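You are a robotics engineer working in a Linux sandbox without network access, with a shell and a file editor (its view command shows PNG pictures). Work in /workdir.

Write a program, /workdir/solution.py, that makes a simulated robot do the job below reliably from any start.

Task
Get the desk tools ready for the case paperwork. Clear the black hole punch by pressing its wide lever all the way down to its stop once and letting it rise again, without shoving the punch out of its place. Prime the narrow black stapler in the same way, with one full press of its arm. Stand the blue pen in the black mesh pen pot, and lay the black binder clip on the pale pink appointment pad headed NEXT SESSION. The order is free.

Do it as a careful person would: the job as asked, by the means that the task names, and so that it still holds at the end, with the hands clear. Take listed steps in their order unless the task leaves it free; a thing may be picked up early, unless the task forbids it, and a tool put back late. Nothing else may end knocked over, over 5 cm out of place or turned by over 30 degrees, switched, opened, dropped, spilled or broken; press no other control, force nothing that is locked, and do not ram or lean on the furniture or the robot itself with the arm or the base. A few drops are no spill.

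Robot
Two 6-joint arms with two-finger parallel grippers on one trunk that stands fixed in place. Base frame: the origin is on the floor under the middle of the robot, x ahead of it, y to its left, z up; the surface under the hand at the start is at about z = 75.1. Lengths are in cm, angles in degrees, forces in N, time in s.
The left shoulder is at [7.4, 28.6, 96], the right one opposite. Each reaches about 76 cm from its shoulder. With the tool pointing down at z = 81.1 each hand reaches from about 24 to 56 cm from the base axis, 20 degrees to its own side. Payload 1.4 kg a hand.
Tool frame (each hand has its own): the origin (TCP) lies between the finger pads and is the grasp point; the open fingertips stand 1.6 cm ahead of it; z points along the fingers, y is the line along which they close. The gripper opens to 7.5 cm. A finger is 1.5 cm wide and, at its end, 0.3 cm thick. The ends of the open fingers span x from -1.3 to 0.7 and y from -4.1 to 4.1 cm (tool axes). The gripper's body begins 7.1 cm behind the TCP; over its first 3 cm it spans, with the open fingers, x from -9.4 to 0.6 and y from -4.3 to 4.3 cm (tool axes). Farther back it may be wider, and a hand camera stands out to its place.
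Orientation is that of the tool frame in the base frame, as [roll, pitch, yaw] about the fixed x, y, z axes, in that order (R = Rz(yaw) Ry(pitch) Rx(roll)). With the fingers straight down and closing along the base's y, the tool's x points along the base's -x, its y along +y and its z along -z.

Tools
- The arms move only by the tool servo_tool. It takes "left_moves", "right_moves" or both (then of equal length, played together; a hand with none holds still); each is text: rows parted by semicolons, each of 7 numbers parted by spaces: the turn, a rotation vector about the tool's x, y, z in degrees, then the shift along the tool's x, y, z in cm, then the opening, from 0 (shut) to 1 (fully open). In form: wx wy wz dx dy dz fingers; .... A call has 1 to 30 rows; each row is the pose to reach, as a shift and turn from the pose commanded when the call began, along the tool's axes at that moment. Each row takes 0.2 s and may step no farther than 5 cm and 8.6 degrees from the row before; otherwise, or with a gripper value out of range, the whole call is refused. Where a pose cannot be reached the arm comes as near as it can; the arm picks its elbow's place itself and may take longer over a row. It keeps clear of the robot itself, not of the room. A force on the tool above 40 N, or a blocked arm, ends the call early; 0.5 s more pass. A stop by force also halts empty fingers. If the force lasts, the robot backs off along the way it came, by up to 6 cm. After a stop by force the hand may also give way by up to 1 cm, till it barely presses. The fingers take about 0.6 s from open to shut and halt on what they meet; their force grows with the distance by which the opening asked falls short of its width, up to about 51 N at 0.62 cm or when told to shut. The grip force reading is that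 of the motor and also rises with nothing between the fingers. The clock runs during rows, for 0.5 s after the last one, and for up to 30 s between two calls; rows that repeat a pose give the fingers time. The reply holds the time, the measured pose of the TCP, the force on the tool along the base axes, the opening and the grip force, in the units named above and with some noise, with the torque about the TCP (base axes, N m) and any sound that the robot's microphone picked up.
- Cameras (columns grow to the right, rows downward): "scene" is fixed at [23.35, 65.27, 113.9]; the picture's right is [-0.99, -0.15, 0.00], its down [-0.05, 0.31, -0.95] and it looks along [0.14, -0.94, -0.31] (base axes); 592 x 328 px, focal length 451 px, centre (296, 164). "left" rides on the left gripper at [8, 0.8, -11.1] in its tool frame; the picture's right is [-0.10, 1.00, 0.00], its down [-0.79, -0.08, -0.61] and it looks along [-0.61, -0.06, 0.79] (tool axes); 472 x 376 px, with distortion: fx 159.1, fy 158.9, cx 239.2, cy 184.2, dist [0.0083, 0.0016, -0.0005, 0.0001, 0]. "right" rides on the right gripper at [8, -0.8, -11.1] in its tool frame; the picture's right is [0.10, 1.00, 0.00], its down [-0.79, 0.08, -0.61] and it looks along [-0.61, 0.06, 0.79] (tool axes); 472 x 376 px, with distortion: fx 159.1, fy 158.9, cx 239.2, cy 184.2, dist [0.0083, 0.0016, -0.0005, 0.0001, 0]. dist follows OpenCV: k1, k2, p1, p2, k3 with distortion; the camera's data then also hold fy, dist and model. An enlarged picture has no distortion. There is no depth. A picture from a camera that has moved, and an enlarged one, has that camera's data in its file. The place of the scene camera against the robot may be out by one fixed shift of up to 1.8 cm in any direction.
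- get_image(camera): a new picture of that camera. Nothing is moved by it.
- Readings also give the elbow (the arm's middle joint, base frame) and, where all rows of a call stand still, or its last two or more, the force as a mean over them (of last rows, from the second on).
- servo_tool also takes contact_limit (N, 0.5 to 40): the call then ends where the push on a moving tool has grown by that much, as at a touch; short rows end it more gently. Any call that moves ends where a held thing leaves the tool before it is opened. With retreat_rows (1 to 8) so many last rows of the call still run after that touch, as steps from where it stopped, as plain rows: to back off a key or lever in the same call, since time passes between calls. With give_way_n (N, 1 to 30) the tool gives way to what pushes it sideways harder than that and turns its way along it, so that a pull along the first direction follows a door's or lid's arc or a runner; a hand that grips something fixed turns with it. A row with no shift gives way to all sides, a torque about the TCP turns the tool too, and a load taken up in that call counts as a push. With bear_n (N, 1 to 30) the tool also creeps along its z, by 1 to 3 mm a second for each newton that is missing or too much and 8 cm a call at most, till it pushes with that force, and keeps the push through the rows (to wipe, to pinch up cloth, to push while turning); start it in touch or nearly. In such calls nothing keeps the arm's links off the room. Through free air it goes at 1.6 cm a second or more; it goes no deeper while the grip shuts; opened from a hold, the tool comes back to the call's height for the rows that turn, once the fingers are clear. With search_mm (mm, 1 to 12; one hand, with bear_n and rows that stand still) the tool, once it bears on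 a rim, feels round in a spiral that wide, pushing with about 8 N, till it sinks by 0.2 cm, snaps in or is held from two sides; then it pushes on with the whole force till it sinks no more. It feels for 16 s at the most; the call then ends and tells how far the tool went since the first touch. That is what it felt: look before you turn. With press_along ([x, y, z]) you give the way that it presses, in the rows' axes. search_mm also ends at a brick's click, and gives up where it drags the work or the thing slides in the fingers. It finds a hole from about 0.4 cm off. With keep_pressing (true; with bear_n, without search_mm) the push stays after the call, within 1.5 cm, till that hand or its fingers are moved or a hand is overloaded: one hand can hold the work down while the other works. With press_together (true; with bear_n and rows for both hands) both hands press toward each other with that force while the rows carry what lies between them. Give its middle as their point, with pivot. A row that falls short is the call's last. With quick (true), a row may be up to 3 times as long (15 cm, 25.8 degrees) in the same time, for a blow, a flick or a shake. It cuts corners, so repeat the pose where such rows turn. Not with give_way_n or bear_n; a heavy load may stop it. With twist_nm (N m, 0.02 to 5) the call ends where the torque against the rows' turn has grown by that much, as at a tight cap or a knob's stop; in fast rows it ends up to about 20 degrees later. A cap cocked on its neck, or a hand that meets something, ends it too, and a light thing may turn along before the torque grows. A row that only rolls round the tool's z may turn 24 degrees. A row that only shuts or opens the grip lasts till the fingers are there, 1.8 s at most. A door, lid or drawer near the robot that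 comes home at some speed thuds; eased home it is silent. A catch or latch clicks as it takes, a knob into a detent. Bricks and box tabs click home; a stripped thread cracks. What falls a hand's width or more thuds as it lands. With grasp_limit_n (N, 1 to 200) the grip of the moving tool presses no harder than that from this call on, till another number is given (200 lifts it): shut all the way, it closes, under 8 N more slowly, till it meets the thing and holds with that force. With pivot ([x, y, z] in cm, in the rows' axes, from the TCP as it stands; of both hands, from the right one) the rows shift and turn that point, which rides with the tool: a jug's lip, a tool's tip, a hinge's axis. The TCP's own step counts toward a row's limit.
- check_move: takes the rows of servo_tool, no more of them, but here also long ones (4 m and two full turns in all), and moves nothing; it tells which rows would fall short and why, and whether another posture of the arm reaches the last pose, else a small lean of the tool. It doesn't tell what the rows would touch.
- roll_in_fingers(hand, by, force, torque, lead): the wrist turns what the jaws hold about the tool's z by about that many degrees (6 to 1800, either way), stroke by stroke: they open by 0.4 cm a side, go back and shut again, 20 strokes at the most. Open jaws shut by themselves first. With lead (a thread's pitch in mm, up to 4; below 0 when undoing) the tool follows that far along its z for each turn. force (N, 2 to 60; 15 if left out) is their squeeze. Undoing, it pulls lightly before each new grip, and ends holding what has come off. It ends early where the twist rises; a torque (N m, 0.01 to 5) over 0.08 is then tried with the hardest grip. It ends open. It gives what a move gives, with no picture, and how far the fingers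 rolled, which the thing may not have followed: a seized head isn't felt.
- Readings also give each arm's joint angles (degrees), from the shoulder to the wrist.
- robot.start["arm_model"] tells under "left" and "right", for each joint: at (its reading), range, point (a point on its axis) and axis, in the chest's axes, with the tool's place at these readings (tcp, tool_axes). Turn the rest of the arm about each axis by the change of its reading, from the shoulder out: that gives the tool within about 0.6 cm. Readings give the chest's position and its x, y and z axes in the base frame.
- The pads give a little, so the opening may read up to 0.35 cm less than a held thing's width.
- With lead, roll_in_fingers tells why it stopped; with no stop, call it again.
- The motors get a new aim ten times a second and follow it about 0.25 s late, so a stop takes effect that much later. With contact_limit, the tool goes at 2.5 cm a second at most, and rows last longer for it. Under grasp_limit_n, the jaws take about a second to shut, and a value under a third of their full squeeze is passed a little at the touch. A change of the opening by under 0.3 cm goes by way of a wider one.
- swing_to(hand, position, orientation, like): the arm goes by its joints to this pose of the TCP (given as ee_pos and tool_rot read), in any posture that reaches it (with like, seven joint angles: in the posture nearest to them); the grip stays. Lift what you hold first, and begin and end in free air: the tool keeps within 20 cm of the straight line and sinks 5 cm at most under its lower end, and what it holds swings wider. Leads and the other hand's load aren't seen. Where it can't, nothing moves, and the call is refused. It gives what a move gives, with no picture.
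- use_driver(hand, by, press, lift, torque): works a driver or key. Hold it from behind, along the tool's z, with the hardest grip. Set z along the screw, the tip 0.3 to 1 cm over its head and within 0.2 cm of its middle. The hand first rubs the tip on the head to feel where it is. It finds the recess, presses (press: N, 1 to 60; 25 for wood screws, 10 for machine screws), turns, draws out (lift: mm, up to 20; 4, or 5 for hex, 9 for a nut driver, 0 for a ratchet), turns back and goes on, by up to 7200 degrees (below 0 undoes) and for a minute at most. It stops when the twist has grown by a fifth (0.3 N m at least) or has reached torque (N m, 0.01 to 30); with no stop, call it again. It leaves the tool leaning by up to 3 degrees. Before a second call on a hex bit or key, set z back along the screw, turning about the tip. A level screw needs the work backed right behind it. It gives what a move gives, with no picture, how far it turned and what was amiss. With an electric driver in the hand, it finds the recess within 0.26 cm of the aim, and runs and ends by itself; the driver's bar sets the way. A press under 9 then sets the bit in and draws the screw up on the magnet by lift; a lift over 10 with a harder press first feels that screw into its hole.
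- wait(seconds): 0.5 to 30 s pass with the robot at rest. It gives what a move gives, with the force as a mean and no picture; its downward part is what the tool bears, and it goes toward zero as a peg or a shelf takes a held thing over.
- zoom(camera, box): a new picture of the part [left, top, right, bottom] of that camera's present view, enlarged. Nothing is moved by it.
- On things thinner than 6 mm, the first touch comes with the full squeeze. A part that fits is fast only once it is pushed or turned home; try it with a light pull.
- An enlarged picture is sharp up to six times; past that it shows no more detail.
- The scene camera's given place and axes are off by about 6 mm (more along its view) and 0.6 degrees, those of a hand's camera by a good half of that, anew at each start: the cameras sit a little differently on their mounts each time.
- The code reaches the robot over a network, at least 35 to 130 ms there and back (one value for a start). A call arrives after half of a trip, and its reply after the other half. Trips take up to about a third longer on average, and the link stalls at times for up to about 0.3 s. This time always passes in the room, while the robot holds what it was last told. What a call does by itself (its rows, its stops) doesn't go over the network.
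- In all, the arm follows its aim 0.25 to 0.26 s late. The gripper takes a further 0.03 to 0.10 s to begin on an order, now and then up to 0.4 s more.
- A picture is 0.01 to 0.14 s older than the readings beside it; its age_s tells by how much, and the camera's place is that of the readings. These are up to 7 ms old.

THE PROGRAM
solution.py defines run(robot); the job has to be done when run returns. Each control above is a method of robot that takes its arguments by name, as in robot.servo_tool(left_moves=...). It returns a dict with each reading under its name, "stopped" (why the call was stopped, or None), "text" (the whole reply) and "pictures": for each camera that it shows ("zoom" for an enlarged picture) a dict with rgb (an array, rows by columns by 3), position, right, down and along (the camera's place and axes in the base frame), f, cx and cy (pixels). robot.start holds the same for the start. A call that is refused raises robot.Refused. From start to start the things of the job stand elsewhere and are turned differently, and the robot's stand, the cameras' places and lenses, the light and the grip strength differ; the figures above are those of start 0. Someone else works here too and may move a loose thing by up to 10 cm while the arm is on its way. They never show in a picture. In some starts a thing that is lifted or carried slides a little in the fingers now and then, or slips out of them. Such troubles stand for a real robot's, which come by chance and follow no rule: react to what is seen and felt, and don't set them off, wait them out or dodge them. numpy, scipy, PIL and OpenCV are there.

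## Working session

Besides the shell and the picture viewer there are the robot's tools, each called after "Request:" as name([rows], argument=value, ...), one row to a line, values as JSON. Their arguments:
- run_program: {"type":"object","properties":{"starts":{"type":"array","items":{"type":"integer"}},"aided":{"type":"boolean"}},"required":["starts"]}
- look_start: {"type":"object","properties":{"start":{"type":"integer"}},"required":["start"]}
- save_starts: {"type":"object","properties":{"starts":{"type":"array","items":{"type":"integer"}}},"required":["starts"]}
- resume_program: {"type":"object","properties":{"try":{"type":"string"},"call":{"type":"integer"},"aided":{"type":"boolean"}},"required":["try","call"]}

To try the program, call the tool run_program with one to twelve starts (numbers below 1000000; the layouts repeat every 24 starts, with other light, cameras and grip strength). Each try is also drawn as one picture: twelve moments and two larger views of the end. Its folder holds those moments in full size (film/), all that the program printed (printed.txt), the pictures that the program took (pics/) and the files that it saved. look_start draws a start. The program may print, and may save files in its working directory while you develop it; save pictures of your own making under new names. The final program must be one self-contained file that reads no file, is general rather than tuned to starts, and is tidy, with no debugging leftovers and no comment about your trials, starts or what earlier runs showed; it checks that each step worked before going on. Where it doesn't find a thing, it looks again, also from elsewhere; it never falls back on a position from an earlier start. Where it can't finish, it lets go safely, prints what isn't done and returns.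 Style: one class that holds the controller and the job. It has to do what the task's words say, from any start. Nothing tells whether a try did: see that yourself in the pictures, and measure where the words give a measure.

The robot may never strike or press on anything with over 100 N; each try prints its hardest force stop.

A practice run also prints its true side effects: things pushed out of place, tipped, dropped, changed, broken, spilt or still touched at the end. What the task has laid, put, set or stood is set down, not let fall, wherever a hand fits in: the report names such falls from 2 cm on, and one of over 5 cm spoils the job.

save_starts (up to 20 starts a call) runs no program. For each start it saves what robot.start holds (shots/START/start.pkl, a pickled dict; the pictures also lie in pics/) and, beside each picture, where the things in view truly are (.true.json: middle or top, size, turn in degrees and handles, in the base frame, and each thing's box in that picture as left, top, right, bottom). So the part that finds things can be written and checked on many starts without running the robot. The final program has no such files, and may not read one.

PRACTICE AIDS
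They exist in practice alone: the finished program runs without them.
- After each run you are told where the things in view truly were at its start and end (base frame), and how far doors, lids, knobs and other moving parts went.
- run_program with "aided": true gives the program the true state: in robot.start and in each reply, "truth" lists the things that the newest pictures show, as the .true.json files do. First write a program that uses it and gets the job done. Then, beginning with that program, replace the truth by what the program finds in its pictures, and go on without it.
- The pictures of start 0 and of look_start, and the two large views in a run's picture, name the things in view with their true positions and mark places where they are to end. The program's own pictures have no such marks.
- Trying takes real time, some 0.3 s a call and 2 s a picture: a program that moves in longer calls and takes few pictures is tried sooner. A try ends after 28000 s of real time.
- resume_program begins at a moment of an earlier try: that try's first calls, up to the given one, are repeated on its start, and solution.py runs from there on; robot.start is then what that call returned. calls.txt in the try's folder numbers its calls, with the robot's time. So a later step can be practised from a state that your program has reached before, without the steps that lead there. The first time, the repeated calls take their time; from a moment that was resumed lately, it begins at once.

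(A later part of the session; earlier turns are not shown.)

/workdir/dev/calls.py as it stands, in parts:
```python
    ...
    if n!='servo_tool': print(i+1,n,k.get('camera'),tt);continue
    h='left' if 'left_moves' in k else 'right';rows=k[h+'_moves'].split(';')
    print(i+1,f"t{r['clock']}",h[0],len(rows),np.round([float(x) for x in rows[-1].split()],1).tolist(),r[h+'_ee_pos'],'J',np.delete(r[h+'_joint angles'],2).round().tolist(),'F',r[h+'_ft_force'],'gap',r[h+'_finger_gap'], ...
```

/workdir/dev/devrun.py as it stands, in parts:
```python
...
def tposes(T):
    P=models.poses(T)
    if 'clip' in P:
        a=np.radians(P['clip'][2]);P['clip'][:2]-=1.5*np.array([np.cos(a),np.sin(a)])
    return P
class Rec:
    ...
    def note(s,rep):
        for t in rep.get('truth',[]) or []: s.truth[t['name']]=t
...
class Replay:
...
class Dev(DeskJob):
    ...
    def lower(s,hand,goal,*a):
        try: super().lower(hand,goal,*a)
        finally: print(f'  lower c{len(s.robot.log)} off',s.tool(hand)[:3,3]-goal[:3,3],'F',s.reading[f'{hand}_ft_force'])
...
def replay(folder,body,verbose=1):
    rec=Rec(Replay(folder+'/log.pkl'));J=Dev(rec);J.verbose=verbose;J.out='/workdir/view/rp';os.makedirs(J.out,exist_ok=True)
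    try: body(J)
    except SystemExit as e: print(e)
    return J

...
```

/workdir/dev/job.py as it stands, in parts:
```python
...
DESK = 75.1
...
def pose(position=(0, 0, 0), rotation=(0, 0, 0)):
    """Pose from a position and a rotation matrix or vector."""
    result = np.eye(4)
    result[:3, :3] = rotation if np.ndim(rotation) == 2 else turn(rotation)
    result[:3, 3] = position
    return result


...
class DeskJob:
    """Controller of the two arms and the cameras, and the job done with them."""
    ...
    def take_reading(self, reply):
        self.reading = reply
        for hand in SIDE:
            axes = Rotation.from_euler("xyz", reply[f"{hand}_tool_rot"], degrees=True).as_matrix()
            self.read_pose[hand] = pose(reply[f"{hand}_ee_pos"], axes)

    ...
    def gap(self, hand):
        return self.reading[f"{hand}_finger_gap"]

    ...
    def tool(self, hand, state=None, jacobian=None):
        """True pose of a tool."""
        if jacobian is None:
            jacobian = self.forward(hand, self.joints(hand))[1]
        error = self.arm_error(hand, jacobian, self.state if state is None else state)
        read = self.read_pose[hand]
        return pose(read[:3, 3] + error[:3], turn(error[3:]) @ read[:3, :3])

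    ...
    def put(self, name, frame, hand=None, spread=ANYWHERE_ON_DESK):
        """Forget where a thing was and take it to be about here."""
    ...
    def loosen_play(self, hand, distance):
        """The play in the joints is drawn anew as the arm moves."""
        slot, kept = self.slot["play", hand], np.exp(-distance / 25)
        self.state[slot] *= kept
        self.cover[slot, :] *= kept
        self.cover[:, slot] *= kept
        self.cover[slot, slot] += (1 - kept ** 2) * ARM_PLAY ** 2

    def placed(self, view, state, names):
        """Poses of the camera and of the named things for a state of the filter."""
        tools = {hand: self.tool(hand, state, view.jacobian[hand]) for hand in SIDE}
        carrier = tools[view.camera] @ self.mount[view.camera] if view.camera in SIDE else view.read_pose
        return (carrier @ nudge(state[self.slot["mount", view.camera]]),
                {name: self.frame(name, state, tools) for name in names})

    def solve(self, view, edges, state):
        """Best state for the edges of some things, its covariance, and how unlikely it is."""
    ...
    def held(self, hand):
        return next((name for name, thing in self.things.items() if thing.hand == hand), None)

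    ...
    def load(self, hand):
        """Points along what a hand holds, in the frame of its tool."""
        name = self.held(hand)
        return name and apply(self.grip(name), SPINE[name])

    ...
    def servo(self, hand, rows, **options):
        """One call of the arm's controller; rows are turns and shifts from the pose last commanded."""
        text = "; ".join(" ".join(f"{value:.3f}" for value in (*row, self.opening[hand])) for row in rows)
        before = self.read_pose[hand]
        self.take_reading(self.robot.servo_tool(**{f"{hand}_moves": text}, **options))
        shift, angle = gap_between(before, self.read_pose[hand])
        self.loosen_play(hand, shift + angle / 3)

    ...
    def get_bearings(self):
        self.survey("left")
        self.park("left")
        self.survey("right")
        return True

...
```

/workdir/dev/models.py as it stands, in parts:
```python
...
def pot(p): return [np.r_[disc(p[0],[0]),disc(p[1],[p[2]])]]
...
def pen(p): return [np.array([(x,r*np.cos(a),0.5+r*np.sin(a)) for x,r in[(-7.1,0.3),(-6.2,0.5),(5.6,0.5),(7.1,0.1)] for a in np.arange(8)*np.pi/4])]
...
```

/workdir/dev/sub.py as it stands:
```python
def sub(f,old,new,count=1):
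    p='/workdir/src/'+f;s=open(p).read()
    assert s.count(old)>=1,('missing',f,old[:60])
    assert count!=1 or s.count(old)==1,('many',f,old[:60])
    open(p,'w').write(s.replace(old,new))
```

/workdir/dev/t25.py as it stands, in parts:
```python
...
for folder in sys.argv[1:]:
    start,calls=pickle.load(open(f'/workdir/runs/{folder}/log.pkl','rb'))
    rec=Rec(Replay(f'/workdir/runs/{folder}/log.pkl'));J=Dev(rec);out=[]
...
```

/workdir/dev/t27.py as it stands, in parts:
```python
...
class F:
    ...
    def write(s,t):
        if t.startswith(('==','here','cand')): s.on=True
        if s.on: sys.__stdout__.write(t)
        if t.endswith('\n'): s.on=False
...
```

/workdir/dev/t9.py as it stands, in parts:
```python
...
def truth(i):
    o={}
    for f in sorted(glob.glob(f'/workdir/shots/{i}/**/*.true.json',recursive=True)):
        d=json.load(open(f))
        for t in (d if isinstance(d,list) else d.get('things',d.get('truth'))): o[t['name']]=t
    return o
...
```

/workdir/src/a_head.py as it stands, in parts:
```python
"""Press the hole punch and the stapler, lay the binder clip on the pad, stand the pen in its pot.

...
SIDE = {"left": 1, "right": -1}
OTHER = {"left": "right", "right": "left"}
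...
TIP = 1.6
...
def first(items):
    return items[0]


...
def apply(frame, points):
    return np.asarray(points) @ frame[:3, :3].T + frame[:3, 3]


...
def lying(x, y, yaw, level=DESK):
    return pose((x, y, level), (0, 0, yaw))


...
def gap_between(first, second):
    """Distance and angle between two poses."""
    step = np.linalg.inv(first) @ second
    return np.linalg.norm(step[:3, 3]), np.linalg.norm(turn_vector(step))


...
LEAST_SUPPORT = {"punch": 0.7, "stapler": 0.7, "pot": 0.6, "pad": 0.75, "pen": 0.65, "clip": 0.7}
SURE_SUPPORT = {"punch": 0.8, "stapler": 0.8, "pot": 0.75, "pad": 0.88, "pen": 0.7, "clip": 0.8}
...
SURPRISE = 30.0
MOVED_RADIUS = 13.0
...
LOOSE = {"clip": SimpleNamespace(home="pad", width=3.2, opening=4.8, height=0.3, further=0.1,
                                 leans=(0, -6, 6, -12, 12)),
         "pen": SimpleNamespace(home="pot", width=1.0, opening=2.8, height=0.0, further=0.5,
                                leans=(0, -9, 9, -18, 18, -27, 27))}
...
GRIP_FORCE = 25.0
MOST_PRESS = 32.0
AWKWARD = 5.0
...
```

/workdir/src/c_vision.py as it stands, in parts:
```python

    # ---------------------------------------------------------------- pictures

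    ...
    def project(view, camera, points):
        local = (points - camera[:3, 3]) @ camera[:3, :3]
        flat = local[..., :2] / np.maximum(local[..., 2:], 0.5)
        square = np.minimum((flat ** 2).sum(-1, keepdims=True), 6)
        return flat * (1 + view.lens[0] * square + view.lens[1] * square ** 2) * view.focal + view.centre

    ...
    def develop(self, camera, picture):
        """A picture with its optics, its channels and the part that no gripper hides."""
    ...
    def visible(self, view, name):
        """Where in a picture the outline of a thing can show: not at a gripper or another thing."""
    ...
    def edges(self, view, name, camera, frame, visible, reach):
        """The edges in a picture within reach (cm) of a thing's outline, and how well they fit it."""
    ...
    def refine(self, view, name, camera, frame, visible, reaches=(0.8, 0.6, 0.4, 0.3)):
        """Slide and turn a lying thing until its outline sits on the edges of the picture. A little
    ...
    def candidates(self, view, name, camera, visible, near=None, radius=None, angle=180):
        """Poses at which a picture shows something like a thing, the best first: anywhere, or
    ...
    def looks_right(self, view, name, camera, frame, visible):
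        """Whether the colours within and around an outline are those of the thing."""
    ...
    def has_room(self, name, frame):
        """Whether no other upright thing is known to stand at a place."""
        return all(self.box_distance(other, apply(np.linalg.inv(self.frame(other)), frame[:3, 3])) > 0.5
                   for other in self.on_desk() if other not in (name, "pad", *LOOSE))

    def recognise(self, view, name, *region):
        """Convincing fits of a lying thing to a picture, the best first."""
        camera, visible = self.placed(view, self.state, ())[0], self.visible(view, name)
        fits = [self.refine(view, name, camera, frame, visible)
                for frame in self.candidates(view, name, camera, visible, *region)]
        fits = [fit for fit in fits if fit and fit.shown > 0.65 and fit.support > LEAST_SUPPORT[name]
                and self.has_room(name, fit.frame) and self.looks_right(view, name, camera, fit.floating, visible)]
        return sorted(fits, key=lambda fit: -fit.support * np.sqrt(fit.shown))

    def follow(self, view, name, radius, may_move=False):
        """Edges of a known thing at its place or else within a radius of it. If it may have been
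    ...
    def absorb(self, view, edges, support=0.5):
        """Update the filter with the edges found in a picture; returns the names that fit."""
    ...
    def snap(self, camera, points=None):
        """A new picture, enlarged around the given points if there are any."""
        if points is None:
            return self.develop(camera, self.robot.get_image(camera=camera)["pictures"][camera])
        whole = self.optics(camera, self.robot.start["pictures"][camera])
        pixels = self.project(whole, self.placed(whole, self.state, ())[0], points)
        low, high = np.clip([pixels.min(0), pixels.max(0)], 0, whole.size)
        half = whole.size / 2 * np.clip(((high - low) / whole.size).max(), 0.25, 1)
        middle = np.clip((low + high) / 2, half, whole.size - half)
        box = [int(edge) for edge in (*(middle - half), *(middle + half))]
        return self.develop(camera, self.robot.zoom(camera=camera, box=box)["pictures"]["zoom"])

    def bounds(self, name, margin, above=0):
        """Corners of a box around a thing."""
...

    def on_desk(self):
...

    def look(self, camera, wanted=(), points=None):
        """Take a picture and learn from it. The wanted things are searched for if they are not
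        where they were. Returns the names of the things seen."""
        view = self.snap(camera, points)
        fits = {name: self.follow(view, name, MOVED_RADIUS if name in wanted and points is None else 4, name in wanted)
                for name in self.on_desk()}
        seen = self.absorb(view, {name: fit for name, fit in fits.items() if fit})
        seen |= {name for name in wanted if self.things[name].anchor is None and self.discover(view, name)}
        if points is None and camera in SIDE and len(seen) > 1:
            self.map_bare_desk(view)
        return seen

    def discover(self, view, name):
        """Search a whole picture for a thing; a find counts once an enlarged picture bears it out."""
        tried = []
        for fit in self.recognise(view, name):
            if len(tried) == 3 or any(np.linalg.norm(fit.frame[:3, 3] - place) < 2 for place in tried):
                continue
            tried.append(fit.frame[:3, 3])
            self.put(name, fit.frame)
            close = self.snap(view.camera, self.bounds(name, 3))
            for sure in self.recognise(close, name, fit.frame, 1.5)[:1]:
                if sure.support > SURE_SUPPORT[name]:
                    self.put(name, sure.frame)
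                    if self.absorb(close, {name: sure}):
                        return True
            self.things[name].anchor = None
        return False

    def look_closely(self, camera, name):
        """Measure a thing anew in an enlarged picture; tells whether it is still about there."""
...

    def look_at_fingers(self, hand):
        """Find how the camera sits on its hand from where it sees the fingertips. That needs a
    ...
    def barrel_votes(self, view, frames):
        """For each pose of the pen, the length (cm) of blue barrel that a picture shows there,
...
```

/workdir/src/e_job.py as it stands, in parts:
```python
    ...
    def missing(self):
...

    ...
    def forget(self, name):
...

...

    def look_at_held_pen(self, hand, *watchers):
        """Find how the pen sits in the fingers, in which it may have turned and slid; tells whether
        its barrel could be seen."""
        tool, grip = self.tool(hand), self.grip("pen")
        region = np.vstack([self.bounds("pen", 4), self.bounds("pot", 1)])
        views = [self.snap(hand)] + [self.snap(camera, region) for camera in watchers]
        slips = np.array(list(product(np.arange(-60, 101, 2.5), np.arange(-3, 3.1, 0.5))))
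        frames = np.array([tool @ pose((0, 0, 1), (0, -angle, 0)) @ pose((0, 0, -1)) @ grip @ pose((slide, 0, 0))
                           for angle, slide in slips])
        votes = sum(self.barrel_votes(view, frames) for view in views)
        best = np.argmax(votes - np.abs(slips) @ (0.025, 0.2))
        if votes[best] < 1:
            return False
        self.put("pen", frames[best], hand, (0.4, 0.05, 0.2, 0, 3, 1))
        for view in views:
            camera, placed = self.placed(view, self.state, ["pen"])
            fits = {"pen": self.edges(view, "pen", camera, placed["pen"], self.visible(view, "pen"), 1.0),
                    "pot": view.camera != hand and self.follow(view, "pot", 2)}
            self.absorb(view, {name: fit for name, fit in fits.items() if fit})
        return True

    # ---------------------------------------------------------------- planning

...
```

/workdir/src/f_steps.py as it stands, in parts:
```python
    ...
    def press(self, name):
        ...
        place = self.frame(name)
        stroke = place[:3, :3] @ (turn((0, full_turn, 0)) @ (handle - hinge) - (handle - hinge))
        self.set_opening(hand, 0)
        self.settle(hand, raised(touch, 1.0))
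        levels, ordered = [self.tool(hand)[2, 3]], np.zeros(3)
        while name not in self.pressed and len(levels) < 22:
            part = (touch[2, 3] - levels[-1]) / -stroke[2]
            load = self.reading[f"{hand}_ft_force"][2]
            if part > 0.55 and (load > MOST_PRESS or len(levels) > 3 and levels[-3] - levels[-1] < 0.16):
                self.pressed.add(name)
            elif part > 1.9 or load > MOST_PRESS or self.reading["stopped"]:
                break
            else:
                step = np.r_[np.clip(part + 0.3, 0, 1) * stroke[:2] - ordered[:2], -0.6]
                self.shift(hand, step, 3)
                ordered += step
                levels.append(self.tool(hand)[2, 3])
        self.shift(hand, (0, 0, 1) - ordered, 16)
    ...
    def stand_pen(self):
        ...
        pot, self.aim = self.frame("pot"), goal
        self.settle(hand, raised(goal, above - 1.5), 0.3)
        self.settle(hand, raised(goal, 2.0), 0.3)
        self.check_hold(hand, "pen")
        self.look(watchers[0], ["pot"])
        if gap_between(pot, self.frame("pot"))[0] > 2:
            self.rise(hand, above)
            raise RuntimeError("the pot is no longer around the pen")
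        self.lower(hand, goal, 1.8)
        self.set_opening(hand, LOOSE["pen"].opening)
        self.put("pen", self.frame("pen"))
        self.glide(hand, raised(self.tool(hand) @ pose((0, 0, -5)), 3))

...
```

View /workdir/view/a.png

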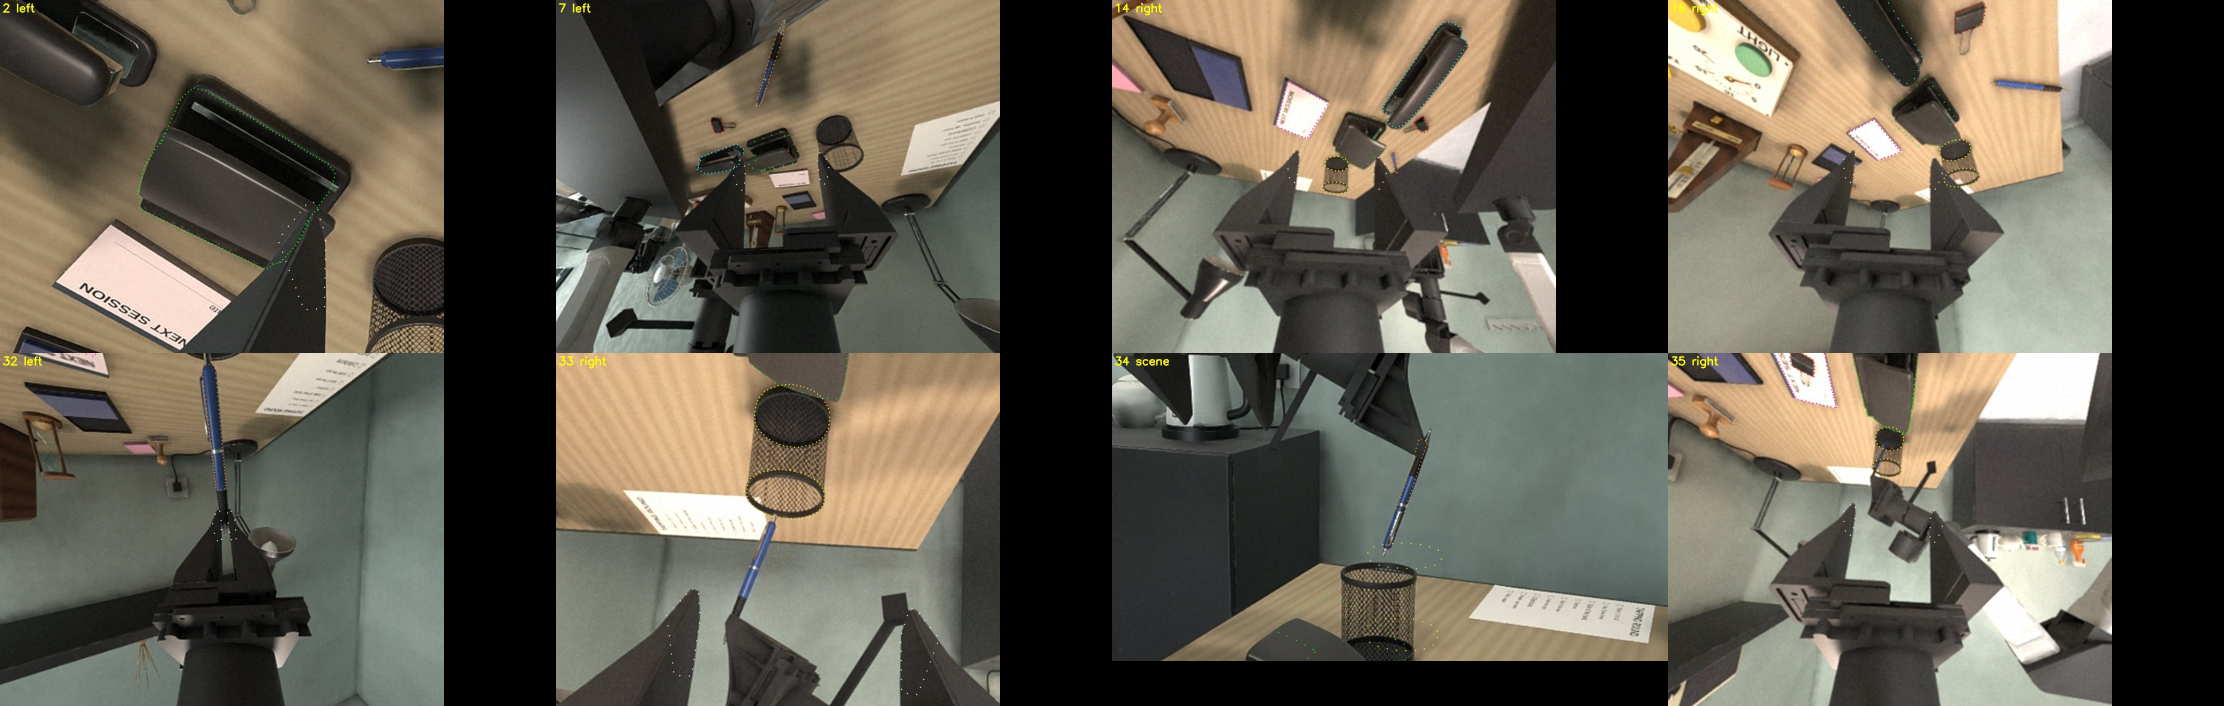

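```bash
cd /workdir/dev && cat > t28.py <<'EOF'
# support of the confirming zoom for several lifts
import sys,devrun
from devrun import *
def discover(s,view,name):
    r=DeskJob.discover(s,view,name)
    return r
orig=Dev.recognise
def rec(s,view,name,*region):
    fits=orig(s,view,name,*region)
    if region and region[1]==1.5 and fits:
        cam=s.placed(view,s.state,())[0];vis=s.visible(view,name);o=[]
        for lift in (-3,-1.5,0,1.5,3):
            f=fits[0].frame;ray=cam[:3,3]-f[:3,3];g=pose(ray/ray[2]*lift)@f
            e=s.refine(view,name,cam,g,vis)
            o.append(f'{e.support:.2f}@{e.floating[2,3]-DESK:.1f}' if e else '-')
        sys.__stdout__.write(f'  {view.camera[0]} {name} {fits[0].support:.2f}@{fits[0].floating[2,3]-DESK:.1f} | '+' '.join(o)+'\n')
    return fits
Dev.recognise=rec
sys.stdout=open('/dev/null','w')
sys.__stdout__.write(sys.argv[2]+'\n')
devrun.replay('/workdir/runs/'+sys.argv[2],lambda J:J.get_bearings(),0)
EOF
for d in 016_start104 016_start100 016_start115 016_start117 016_start119; do OMP_NUM_THREADS=1 python3 t28.py x $d; done
```

```text
016_start104
  l punch 0.82@-1.0 | 0.84@-1.7 0.80@-1.4 0.86@-0.9 0.94@1.6 0.93@1.6
  l stapler 0.91@1.9 | 0.13@-1.0 0.09@0.5 0.92@2.0 0.98@2.3 0.98@2.4
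  l pad 0.80@-0.8 | 0.80@-3.4 0.80@-2.1 0.80@-0.8 0.49@1.0 0.68@2.7
  l pen 0.86@0.4 | 0.84@-2.4 0.85@-0.5 0.86@0.4 0.88@0.9 0.81@2.0
  l clip 0.96@-0.0 | 0.92@-1.3 0.96@-0.6 0.96@-0.0 0.97@0.6 0.91@1.2
  l pad 0.85@0.8 | 0.64@-2.8 0.82@-0.8 0.85@0.8 1.00@2.8 1.00@2.9
  l pad 0.86@0.7 | 0.22@-1.8 0.78@-0.8 0.85@0.8 1.00@2.8 1.00@2.9
  l pad 0.80@-0.5 | 0.82@-3.3 0.81@-1.8 0.80@-0.5 0.82@1.4 0.76@2.4
  l pot 0.88@2.0 | 0.56@-1.0 0.60@-0.1 0.62@2.0 0.64@2.4 0.64@2.8
  l pad 0.80@-0.8 | 0.77@-3.9 0.79@-1.8 0.80@-0.8 0.29@0.6 0.51@2.6
  r pad 1.00@1.7 | 0.91@-1.0 0.78@0.5 1.00@1.8 1.00@2.2 1.00@2.6
016_start100
  l stapler 0.92@0.7 | 0.47@-1.6 0.86@0.5 0.93@0.7 0.95@0.9 0.92@1.0
  l pot 0.89@0.3 | 0.70@-1.0 0.92@0.2 0.91@0.4 0.90@0.5 0.71@2.0
  l clip 1.00@-0.4 | 0.96@-1.7 0.96@-1.0 1.00@-0.4 1.00@0.1 0.92@1.0
  l punch 0.99@-0.2 | 0.28@-1.0 0.99@-0.3 0.99@-0.2 0.97@-0.2 0.14@1.0
  l pen 0.90@-0.2 | 0.92@-2.8 0.94@-1.6 0.90@-0.2 0.90@1.1 0.92@2.3
  l pad 1.00@-0.5 | 1.00@-1.2 1.00@-0.8 1.00@-0.5 1.00@-0.1 0.22@1.0
016_start115
  l punch 0.85@-0.3 | 0.85@-1.1 0.82@-0.7 0.85@-0.4 0.79@0.1 0.81@1.0
  l stapler 0.93@0.3 | 0.24@-1.0 0.93@0.2 0.93@0.3 0.94@0.4 0.13@1.0
  l pot 0.97@-1.0 | 0.95@-1.1 0.96@-1.0 0.94@-1.0 0.41@-0.5 0.63@1.8
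  l pen 0.95@-0.0 | 0.94@-1.8 0.96@-0.7 0.95@-0.0 0.94@0.7 0.90@2.0
  l clip 0.98@-0.3 | 0.97@-1.5 0.94@-0.9 0.98@-0.3 0.98@0.3 1.00@1.0
  r pad 1.00@-0.7 | 1.00@-1.2 1.00@-0.9 1.00@-0.6 1.00@-0.4 0.45@1.0
016_start117
  l stapler 0.89@-0.2 | 0.88@-1.0 0.91@-0.6 0.89@-0.2 0.89@0.3 0.79@1.0
  l pot 0.90@-1.3 | 0.92@-1.4 0.93@-1.4 0.92@-1.3 0.67@-0.5 0.41@2.3
  l clip 0.99@0.1 | 0.99@-1.2 0.99@-0.5 0.99@0.1 0.99@0.6 0.99@1.4
  l punch 0.91@-0.1 | 0.78@-1.0 0.90@-0.2 0.91@-0.1 0.87@0.1 0.25@1.0
  l pen 0.99@0.1 | 0.97@-2.2 0.97@-0.8 0.99@0.0 1.00@0.6 0.94@1.4
  r pad 1.00@-0.5 | 1.00@-1.7 1.00@-1.1 1.00@-0.5 0.99@0.1 0.99@1.0
016_start119
  l stapler 0.87@0.6 | 0.45@-1.0 0.89@0.5 0.87@0.6 0.87@0.8 0.89@1.0
  l pen 0.83@-0.6 | 0.83@-2.7 0.83@-1.6 0.84@-0.6 0.67@1.0 0.56@2.4
  l punch 0.95@-0.2 | 0.25@-1.0 0.95@-0.3 0.94@-0.2 0.90@0.1 0.13@1.0
  l pad 0.94@-0.3 | 0.94@-1.5 0.94@-0.9 0.94@-0.3 0.94@0.3 0.92@1.3
  l clip 0.98@-0.1 | 0.97@-1.3 0.97@-0.6 0.98@-0.1 0.97@0.4 0.96@1.0
  l pot 0.87@-0.0 | 0.44@-2.2 0.87@-0.1 0.87@-0.0 0.87@0.0 0.57@1.9
```

```bash
cd /workdir && cat > /tmp/e6.py <<'EOF'
import sys;sys.path.insert(0,'/workdir/dev')
from sub import sub
sub('c_vision.py','''        """Convincing fits of a lying thing to a picture, the best first."""
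        camera, visible = self.placed(view, self.state, ())[0], self.visible(view, name)
        fits = [self.refine(view, name, camera, frame, visible)
                for frame in self.candidates(view, name, camera, visible, *region)]
        fits = [fit for fit in fits if fit and fit.shown > 0.65 and fit.support > LEAST_SUPPORT[name]
                and self.has_room(name, fit.frame) and self.looks_right(view, name, camera, fit.floating, visible)]
        return sorted(fits, key=lambda fit: -fit.support * np.sqrt(fit.shown))
''','''        """Convincing fits of a lying thing to a picture, the best first. As the camera's height is
        unsure, the best one is also tried nearer and farther."""
        camera, visible = self.placed(view, self.state, ())[0], self.visible(view, name)

        def convincing(frames):
            fits = [self.refine(view, name, camera, frame, visible) for frame in frames]
            fits = [fit for fit in fits if fit and fit.shown > 0.65 and fit.support > LEAST_SUPPORT[name]
                    and self.has_room(name, fit.frame) and self.looks_right(view, name, camera, fit.floating, visible)]
            return sorted(fits, key=lambda fit: -fit.support * np.sqrt(fit.shown))

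        found = convincing(self.candidates(view, name, camera, visible, *region))
        if not found:
            return []
        ray = camera[:3, 3] - found[0].frame[:3, 3]
        resized = convincing(pose(lift * ray / ray[2]) @ found[0].frame for lift in (-1.5, 1.5))
        return [fit for fit in resized[:1] if fit.support > found[0].support + 0.04] + found
''')
sub('c_vision.py','''                if sure.support > SURE_SUPPORT[name]:
                    self.put(name, sure.frame)
                    if self.absorb(close, {name: sure}):
                        return True
''','''                self.put(name, sure.frame)
                if (sure.support > SURE_SUPPORT[name] and self.solve(close, {name: sure}, self.state)[2] < SURPRISE
                        and self.absorb(close, {name: sure})):
                    return True
''')
sub('c_vision.py','''    def look(self, camera, wanted=(), points=None):''','''    def learn(self, view, wanted=(), radius=4):
        """Fit the known things to a picture and update the filter; returns the names of those seen."""
        fits = {name: self.follow(view, name, radius if name in wanted else 4, name in wanted) for name in self.on_desk()}
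        return self.absorb(view, {name: fit for name, fit in fits.items() if fit})

    def look(self, camera, wanted=(), points=None):''')
sub('c_vision.py','''        fits = {name: self.follow(view, name, MOVED_RADIUS if name in wanted and points is None else 4, name in wanted)
                for name in self.on_desk()}
        seen = self.absorb(view, {name: fit for name, fit in fits.items() if fit})
''','''        seen = self.learn(view, wanted, MOVED_RADIUS if points is None else 4)
''')
s=open('/workdir/src/e_job.py').read()
a=s.index('    def look_at_held_pen');b=s.index('    # ---------------------------------------------------------------- planning')
s=s[:a]+'''    def slipped_pens(self, hand, slips):
        """Poses of the held pen after it has turned and slid in the fingers by each (angle, length)."""
        pivot = self.tool(hand) @ pose((0, 0, 1))
        seat = np.linalg.inv(pivot) @ self.frame("pen")
        return np.array([pivot @ pose(rotation=(0, -angle, 0)) @ seat @ pose((slide, 0, 0)) for angle, slide in slips])

    def look_at_held_pen(self, hand, *watchers):
        """Find how the pen sits in the fingers and, with the watching cameras, where it hangs
        against the pot. Tells whether its barrel could be seen."""
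        region = np.vstack([self.bounds("pen", 4), self.bounds("pot", 3)])
        own, sides = self.snap(hand), [self.snap(camera, region) for camera in watchers]
        sides = [view for view in sides if "pot" in self.learn(view)]
        slips = np.array(list(product(np.arange(-60, 101, 2.5), np.arange(-3, 3.1, 0.5))))
        frames = self.slipped_pens(hand, slips)
        votes = sum(self.barrel_votes(view, frames) for view in [own] + sides)
        best = np.argmax(votes - np.abs(slips) @ (0.025, 0.2))
        if votes[best] < 1:
            return False
        self.put("pen", frames[best], hand, (0.4, 0.05, 0.2, 0, 5, 1))
        self.fit_held_pen(own, self.frame("pen")[None])
        for view in sides:
            across = self.placed(view, self.state, ())[0][:3, :2]
            turned = self.slipped_pens(hand, [(angle, 0) for angle in range(-15, 16, 5)])
            self.fit_held_pen(view, np.array([pose(across @ shift) @ frame for frame in turned
                                              for shift in product(np.arange(-3, 3.1, 0.6), repeat=2)]))
        return True

    def fit_held_pen(self, view, frames):
        """Update the filter with the barrel's edges near the likeliest of some poses of the pen."""
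        camera, placed = self.placed(view, self.state, ["pen"])
        votes = self.barrel_votes(view, frames)
        best = np.argmax(votes - 0.2 * np.linalg.norm(frames[:, :3, 3] - placed["pen"][:3, 3], axis=1))
        fit = self.edges(view, "pen", camera, frames[best], self.visible(view, "pen"), 1.0)
        if fit and votes[best] > 1:
            self.absorb(view, {"pen": fit})

'''+s[b:]
open('/workdir/src/e_job.py','w').write(s)
sub('f_steps.py','''            if part > 0.55 and (load > MOST_PRESS or len(levels) > 3 and levels[-3] - levels[-1] < 0.16):
''','''            stalled = load > LEAST_PRESS and len(levels) > 3 and levels[-3] - levels[-1] < 0.16
            if part > 0.15 and (stalled or load > MOST_PRESS):
''')
sub('a_head.py','MOST_PRESS = 32.0','LEAST_PRESS, MOST_PRESS = 10.0, 32.0')
sub('f_steps.py','self.lower(hand, goal, 1.8)','self.lower(hand, goal, 2.2)')
EOF
python3 /tmp/e6.py; bash dev/build.sh; cd dev; cat > t29.py <<'EOF'
# tolerant replay: servo calls are all taken in order; pictures are matched by kind and camera
import sys,devrun
from devrun import *
folder=sys.argv[2]
start,calls=pickle.load(open(f'/workdir/runs/{folder}/log.pkl','rb'))
rec=Rec(Replay(f'/workdir/runs/{folder}/log.pkl'));J=Dev(rec);J.verbose=int(sys.argv[1]);J.out='/workdir/view/rp'
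class R:
    start=start;Refused=Exception;log=[];truth=rec.truth
    def get_image(s,camera): return s.pic('get_image',camera,None)
    def zoom(s,camera,box): return s.pic('zoom',camera,box)
    def pic(s,kind,camera,box):
        c=[(0 if box is None else np.abs(np.subtract(k['box'],box)).sum(),j,r) for j,(n,k,r) in enumerate(s.group) if n==kind and k['camera']==camera]
        c=c or [(0,j,{'pictures':{'zoom':r['pictures'][camera]}}) for j,(n,k,r) in enumerate(s.group) if n=='get_image' and k['camera']==camera]
        return min(c)[2]
J.robot=R()
i=0;out=[];rel=None
def true(n):
    t=rec.truth[{'clip':'binder clip','pot':'pen pot'}.get(n,n)];return np.array(t.get('centre') or t.get('top'))
while i<len(calls):
    n,k,rep=calls[i]
    if n=='servo_tool':
        rec.note(rep);h='left' if 'left_moves' in k else 'right';g0=J.gap(h);b=J.read_pose[h];J.take_reading(rep)
        a,c=gap_between(b,J.read_pose[h]);J.loosen_play(h,a+c/3);i+=1;J.robot.log=[0]*i
        if g0>2 and 0.6<J.gap(h)<1.4:
            t=J.tool(h);f=J.frame('pen');J.put('pen',f,h,np.zeros(6));out.append(f'tipz {apply(t,(0,0,TIP))[2]-DESK:.1f}')
        if g0<1.4 and J.gap(h)>2 and J.held(h): J.forget('pen');out.append(f'rel {rel}')
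        if g0>4 and 2.8<J.gap(h)<3.6: J.forget('clip')
        if J.held(h): rel=((apply(J.frame('pen'),(0,0,.5))-J.frame('pot')[:3,3])-(true('pen')-np.r_[true('pot')[:2],DESK])).round(1)
        continue
    j=i
    while j<len(calls) and calls[j][0]!='servo_tool': rec.note(calls[j][2]);j+=1
    G=J.robot.group=calls[i:j];cams=[(n,k['camera']) for n,k,r in G];i=j
    holder=J.things['pen'].hand
    if holder and ('get_image',holder) in cams:
        w=[c for c in (OTHER[holder],'scene') if ('zoom',c) in cams]
        if w: J.look_closely(w[0],'pot')
        before=((apply(J.frame('pen'),(0,0,.5))-J.frame('pot')[:3,3])-(true('pen')-np.r_[true('pot')[:2],DESK])).round(1)
        DeskJob.look_at_held_pen(J,holder,*w)
        if w: out.append(f'hang {before}>{((apply(J.frame("pen"),(0,0,.5))-J.frame("pot")[:3,3])-(true("pen")-np.r_[true("pot")[:2],DESK])).round(1)}')
        continue
    cam=cams[0][1]
    if cams[0][0]=='zoom' and len(cams)>1 and cams[1][0]=='get_image' and i<45 and G[0][1]['box'][3]>150 and cam in SIDE: J.look_at_fingers(cam)
    if ('get_image',cam) in cams: J.look(cam,[n for n in J.missing() if n not in LOOSE or i<45 or (n=='pen' and true('pen')[2]<76)])
    else:
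        v=J.develop(cam,G[0][2]['pictures']['zoom']);eye=J.placed(v,J.state,())[0]
        names=J.on_desk();n=min(names,key=lambda n:np.linalg.norm(J.project(v,eye,J.frame(n)[:3,3][None])[0]-v.size/2))
        J.put(n,J.frame(n),spread=(0.6,0.6,0,0,0,6))
        if n not in J.learn(v,[n]) and n in LOOSE: J.forget(n)
    for n in LOOSE:
        if J.things[n].anchor is not None and J.things[n].lying and np.linalg.norm(J.frame(n)[:2,3]-true(n)[:2])>5.5: J.forget(n)
    if J.things['pen'].anchor is None and true('pen')[2]<76 and i>45:
        P=tposes(list(rec.truth.values()));J.put('pen',lying(*P['pen']),spread=(1.5,1.5,0,0,0,5))
sys.__stdout__.write(folder+' '+' '.join(out)+'\n')
EOF
OMP_NUM_THREADS=1 python3 t29.py 1 016_start104 | cut -c1-180
```

```text
  pic0 c0 left f530: left(x) 0.34
  pic1 c0 left f159: 
  pic2 c0 left f554: punch 0.92 [0.1 0.1 1]
  pic3 c0 left f423: stapler 0.98 [0.3 -0.1 2]
  pic4 c0 left f637: pot 0.87 [-0.8 1.0 0]
  pic5 c0 left f637: pen 0.85 [-0.7 0.6 2]
  pic6 c0 left f641: clip 0.97 [-0.2 0.5 2]
  pic7 c9 left f526: left 0.93
  pic8 c9 left f159: punch 0.94 [-0.3 1.1 2] | stapler 0.97 [0.2 0.6 3] | pot 0.96 [-0.8 1.6 0] | pen 0.78 [-0.9 0.8 3] | clip 1.00 [-0.2 0.7 3]
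  pic9 c9 left f637: pad 0.99 [-0.2 1.7 2]
  pic10 c16 left f159: punch 0.97 [-0.5 1.0 1] | stapler 0.91 [-0.2 0.7 2] | pot 0.96 [-0.8 1.3 0] | pad 1.00 [-0.6 1.5 1] | pen 0.86 [-0.8 0.8 2] | clip 1.00 [-0.4 0.8 2]
  pic11 c20 right f508: right(x) 0.13
  pic12 c20 right f159: punch 0.94 [-0.6 0.4 0] | stapler 0.97 [-0.5 0.4 1] | pad 1.00 [-0.8 0.8 0] | pen 0.88 [-0.7 0.4 1] | clip 1.00 [-0.5 0.5 1]
  pic13 c24 right f512: right 0.99
  pic14 c24 right f159: punch 0.84 [-0.1 0.7 1] | stapler 0.98 [0.1 0.5 1] | pot 0.81 [-0.4 0.9 0] | pad 1.00 [-0.2 1.1 1] | pen 0.80 [-0.4 0.6 1] | clip 0.94 [-0.0 0.6 1]
  pic15 c27 right f159: punch 0.89 [-0.1 0.7 1] | stapler 1.00 [0.1 0.5 1] | pad 1.00 [-0.2 1.2 1] | pen 0.87 [-0.4 0.7 1] | clip 0.97 [-0.0 0.6 1]
  pic16 c29 right f159: punch 0.99 [0.0 0.7 1] | stapler 1.00 [0.2 0.5 1] | pot 0.97 [-0.3 1.0 0] | pad 1.00 [-0.1 1.2 1] | pen 0.87 [-0.4 0.7 2] | clip 1.00 [0.0 0.5 1]
  pic17 c34 right f359: stapler 0.96 [0.3 0.5 1] | clip 0.98 [-0.1 0.6 1]
  pic18 c37 right f240: stapler 0.97 [0.3 0.6 1] | pad 1.00 [-0.1 1.1 1] | clip 0.96 [-0.1 0.5 1]
  pic19 c53 right f364: stapler 1.00 [0.4 0.6 1] | clip 0.97 [-0.1 0.5 1]
  pic20 c56 right f383: punch 0.88 [0.1 0.7 -0] | pad 1.00 [-0.2 0.9 1]
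  pic21 c59 right f277: punch 0.92 [0.1 0.7 0] | pad 1.00 [-0.2 0.9 1]
  pic22 c78 right f378: punch 0.89 [0.0 0.7 -1] | pad 1.00 [-0.2 0.9 1]
  pic23 c81 right f637: clip 0.89 [-0.2 0.6 1]
  pic24 c83 right f555: clip 0.93 [-0.1 0.6 0]
  pic25 c97 right f379: pad 0.88 [-0.1 1.0 0]
  pic26 c106 right f459: pad 0.97 [-0.2 1.1 0]
  pic27 c111 left f318: pen 0.98 [-0.5 0.4 1]
  pic28 c114 left f284: pen 0.93 [-0.5 0.5 1]
  votes left 6.0 n845
  votes left 6.0 n1
  pic29 c121 left f159: pen 0.58
  pic30 c126 right f637: pot 0.78 [-0.3 0.7 0]
  pic31 c126 right f429: pot 0.92 [-0.3 0.6 0]
  pic32 c126 scene f901: pot 0.93 [-0.2 0.5 0]
  votes left 5.9 n845
  votes right 5.1 n845
  votes scene 4.6 n845
  votes left 5.9 n1
  pic33 c126 left f159: pen 0.63
  votes right 5.2 n847
  pic34 c126 right f429: pen 0.99
  votes scene 4.8 n847
  pic35 c126 scene f901: pen 0.70
  pic36 c132 right f159: punch 0.97 [0.0 0.7 -0] | pot 1.00 [-0.3 0.7 0] | pad 1.00 [-0.1 0.9 1]
  pic37 c140 left f428: pot 0.75 [-0.4 1.0 0]
  pic38 c142 left f526: pot 0.77 [-0.5 0.5 0]
  pic39 c144 left f425: pot 0.78 [-0.4 0.8 0]
  pic40 c149 right f495: pot 0.76 [-0.2 1.0 0]
  pic41 c152 right f456: pad 0.99 [-0.1 0.9 1]
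016_start104 tipz 0.0 hang [0.4 0.4 0.1]>[0.1 0.1 0.3] rel [ 0.9 -0.4  0.2]
```

```bash
cd /workdir; ls; wc -l src/* dev/job.py; cat dev/build.sh; cat dev/sol_dev.py; ls runs | tail -20
```

```text
dev
pics
runs
shots
solution.py
src
start0
view
   228 src/a_head.py
   173 src/b_core.py
   396 src/c_vision.py
   204 src/d_motion.py
   257 src/e_job.py
   259 src/f_steps.py
  1517 dev/job.py
  3034 total
#!/bin/bash
cd /workdir/src && cat [a-z]_*.py > ../dev/job.py
import sys; sys.path.insert(0,'/workdir/dev')
import devrun
def run(robot): devrun.run(robot, lambda J: J.work())
013_start83
013_start85
013_start87
014_start72
015_start102
015_start103
015_start108
015_start110
015_start112
015_start113
015_start114
015_start99
016_start100
016_start104
016_start109
016_start115
016_start116
016_start117
016_start118
016_start119
```

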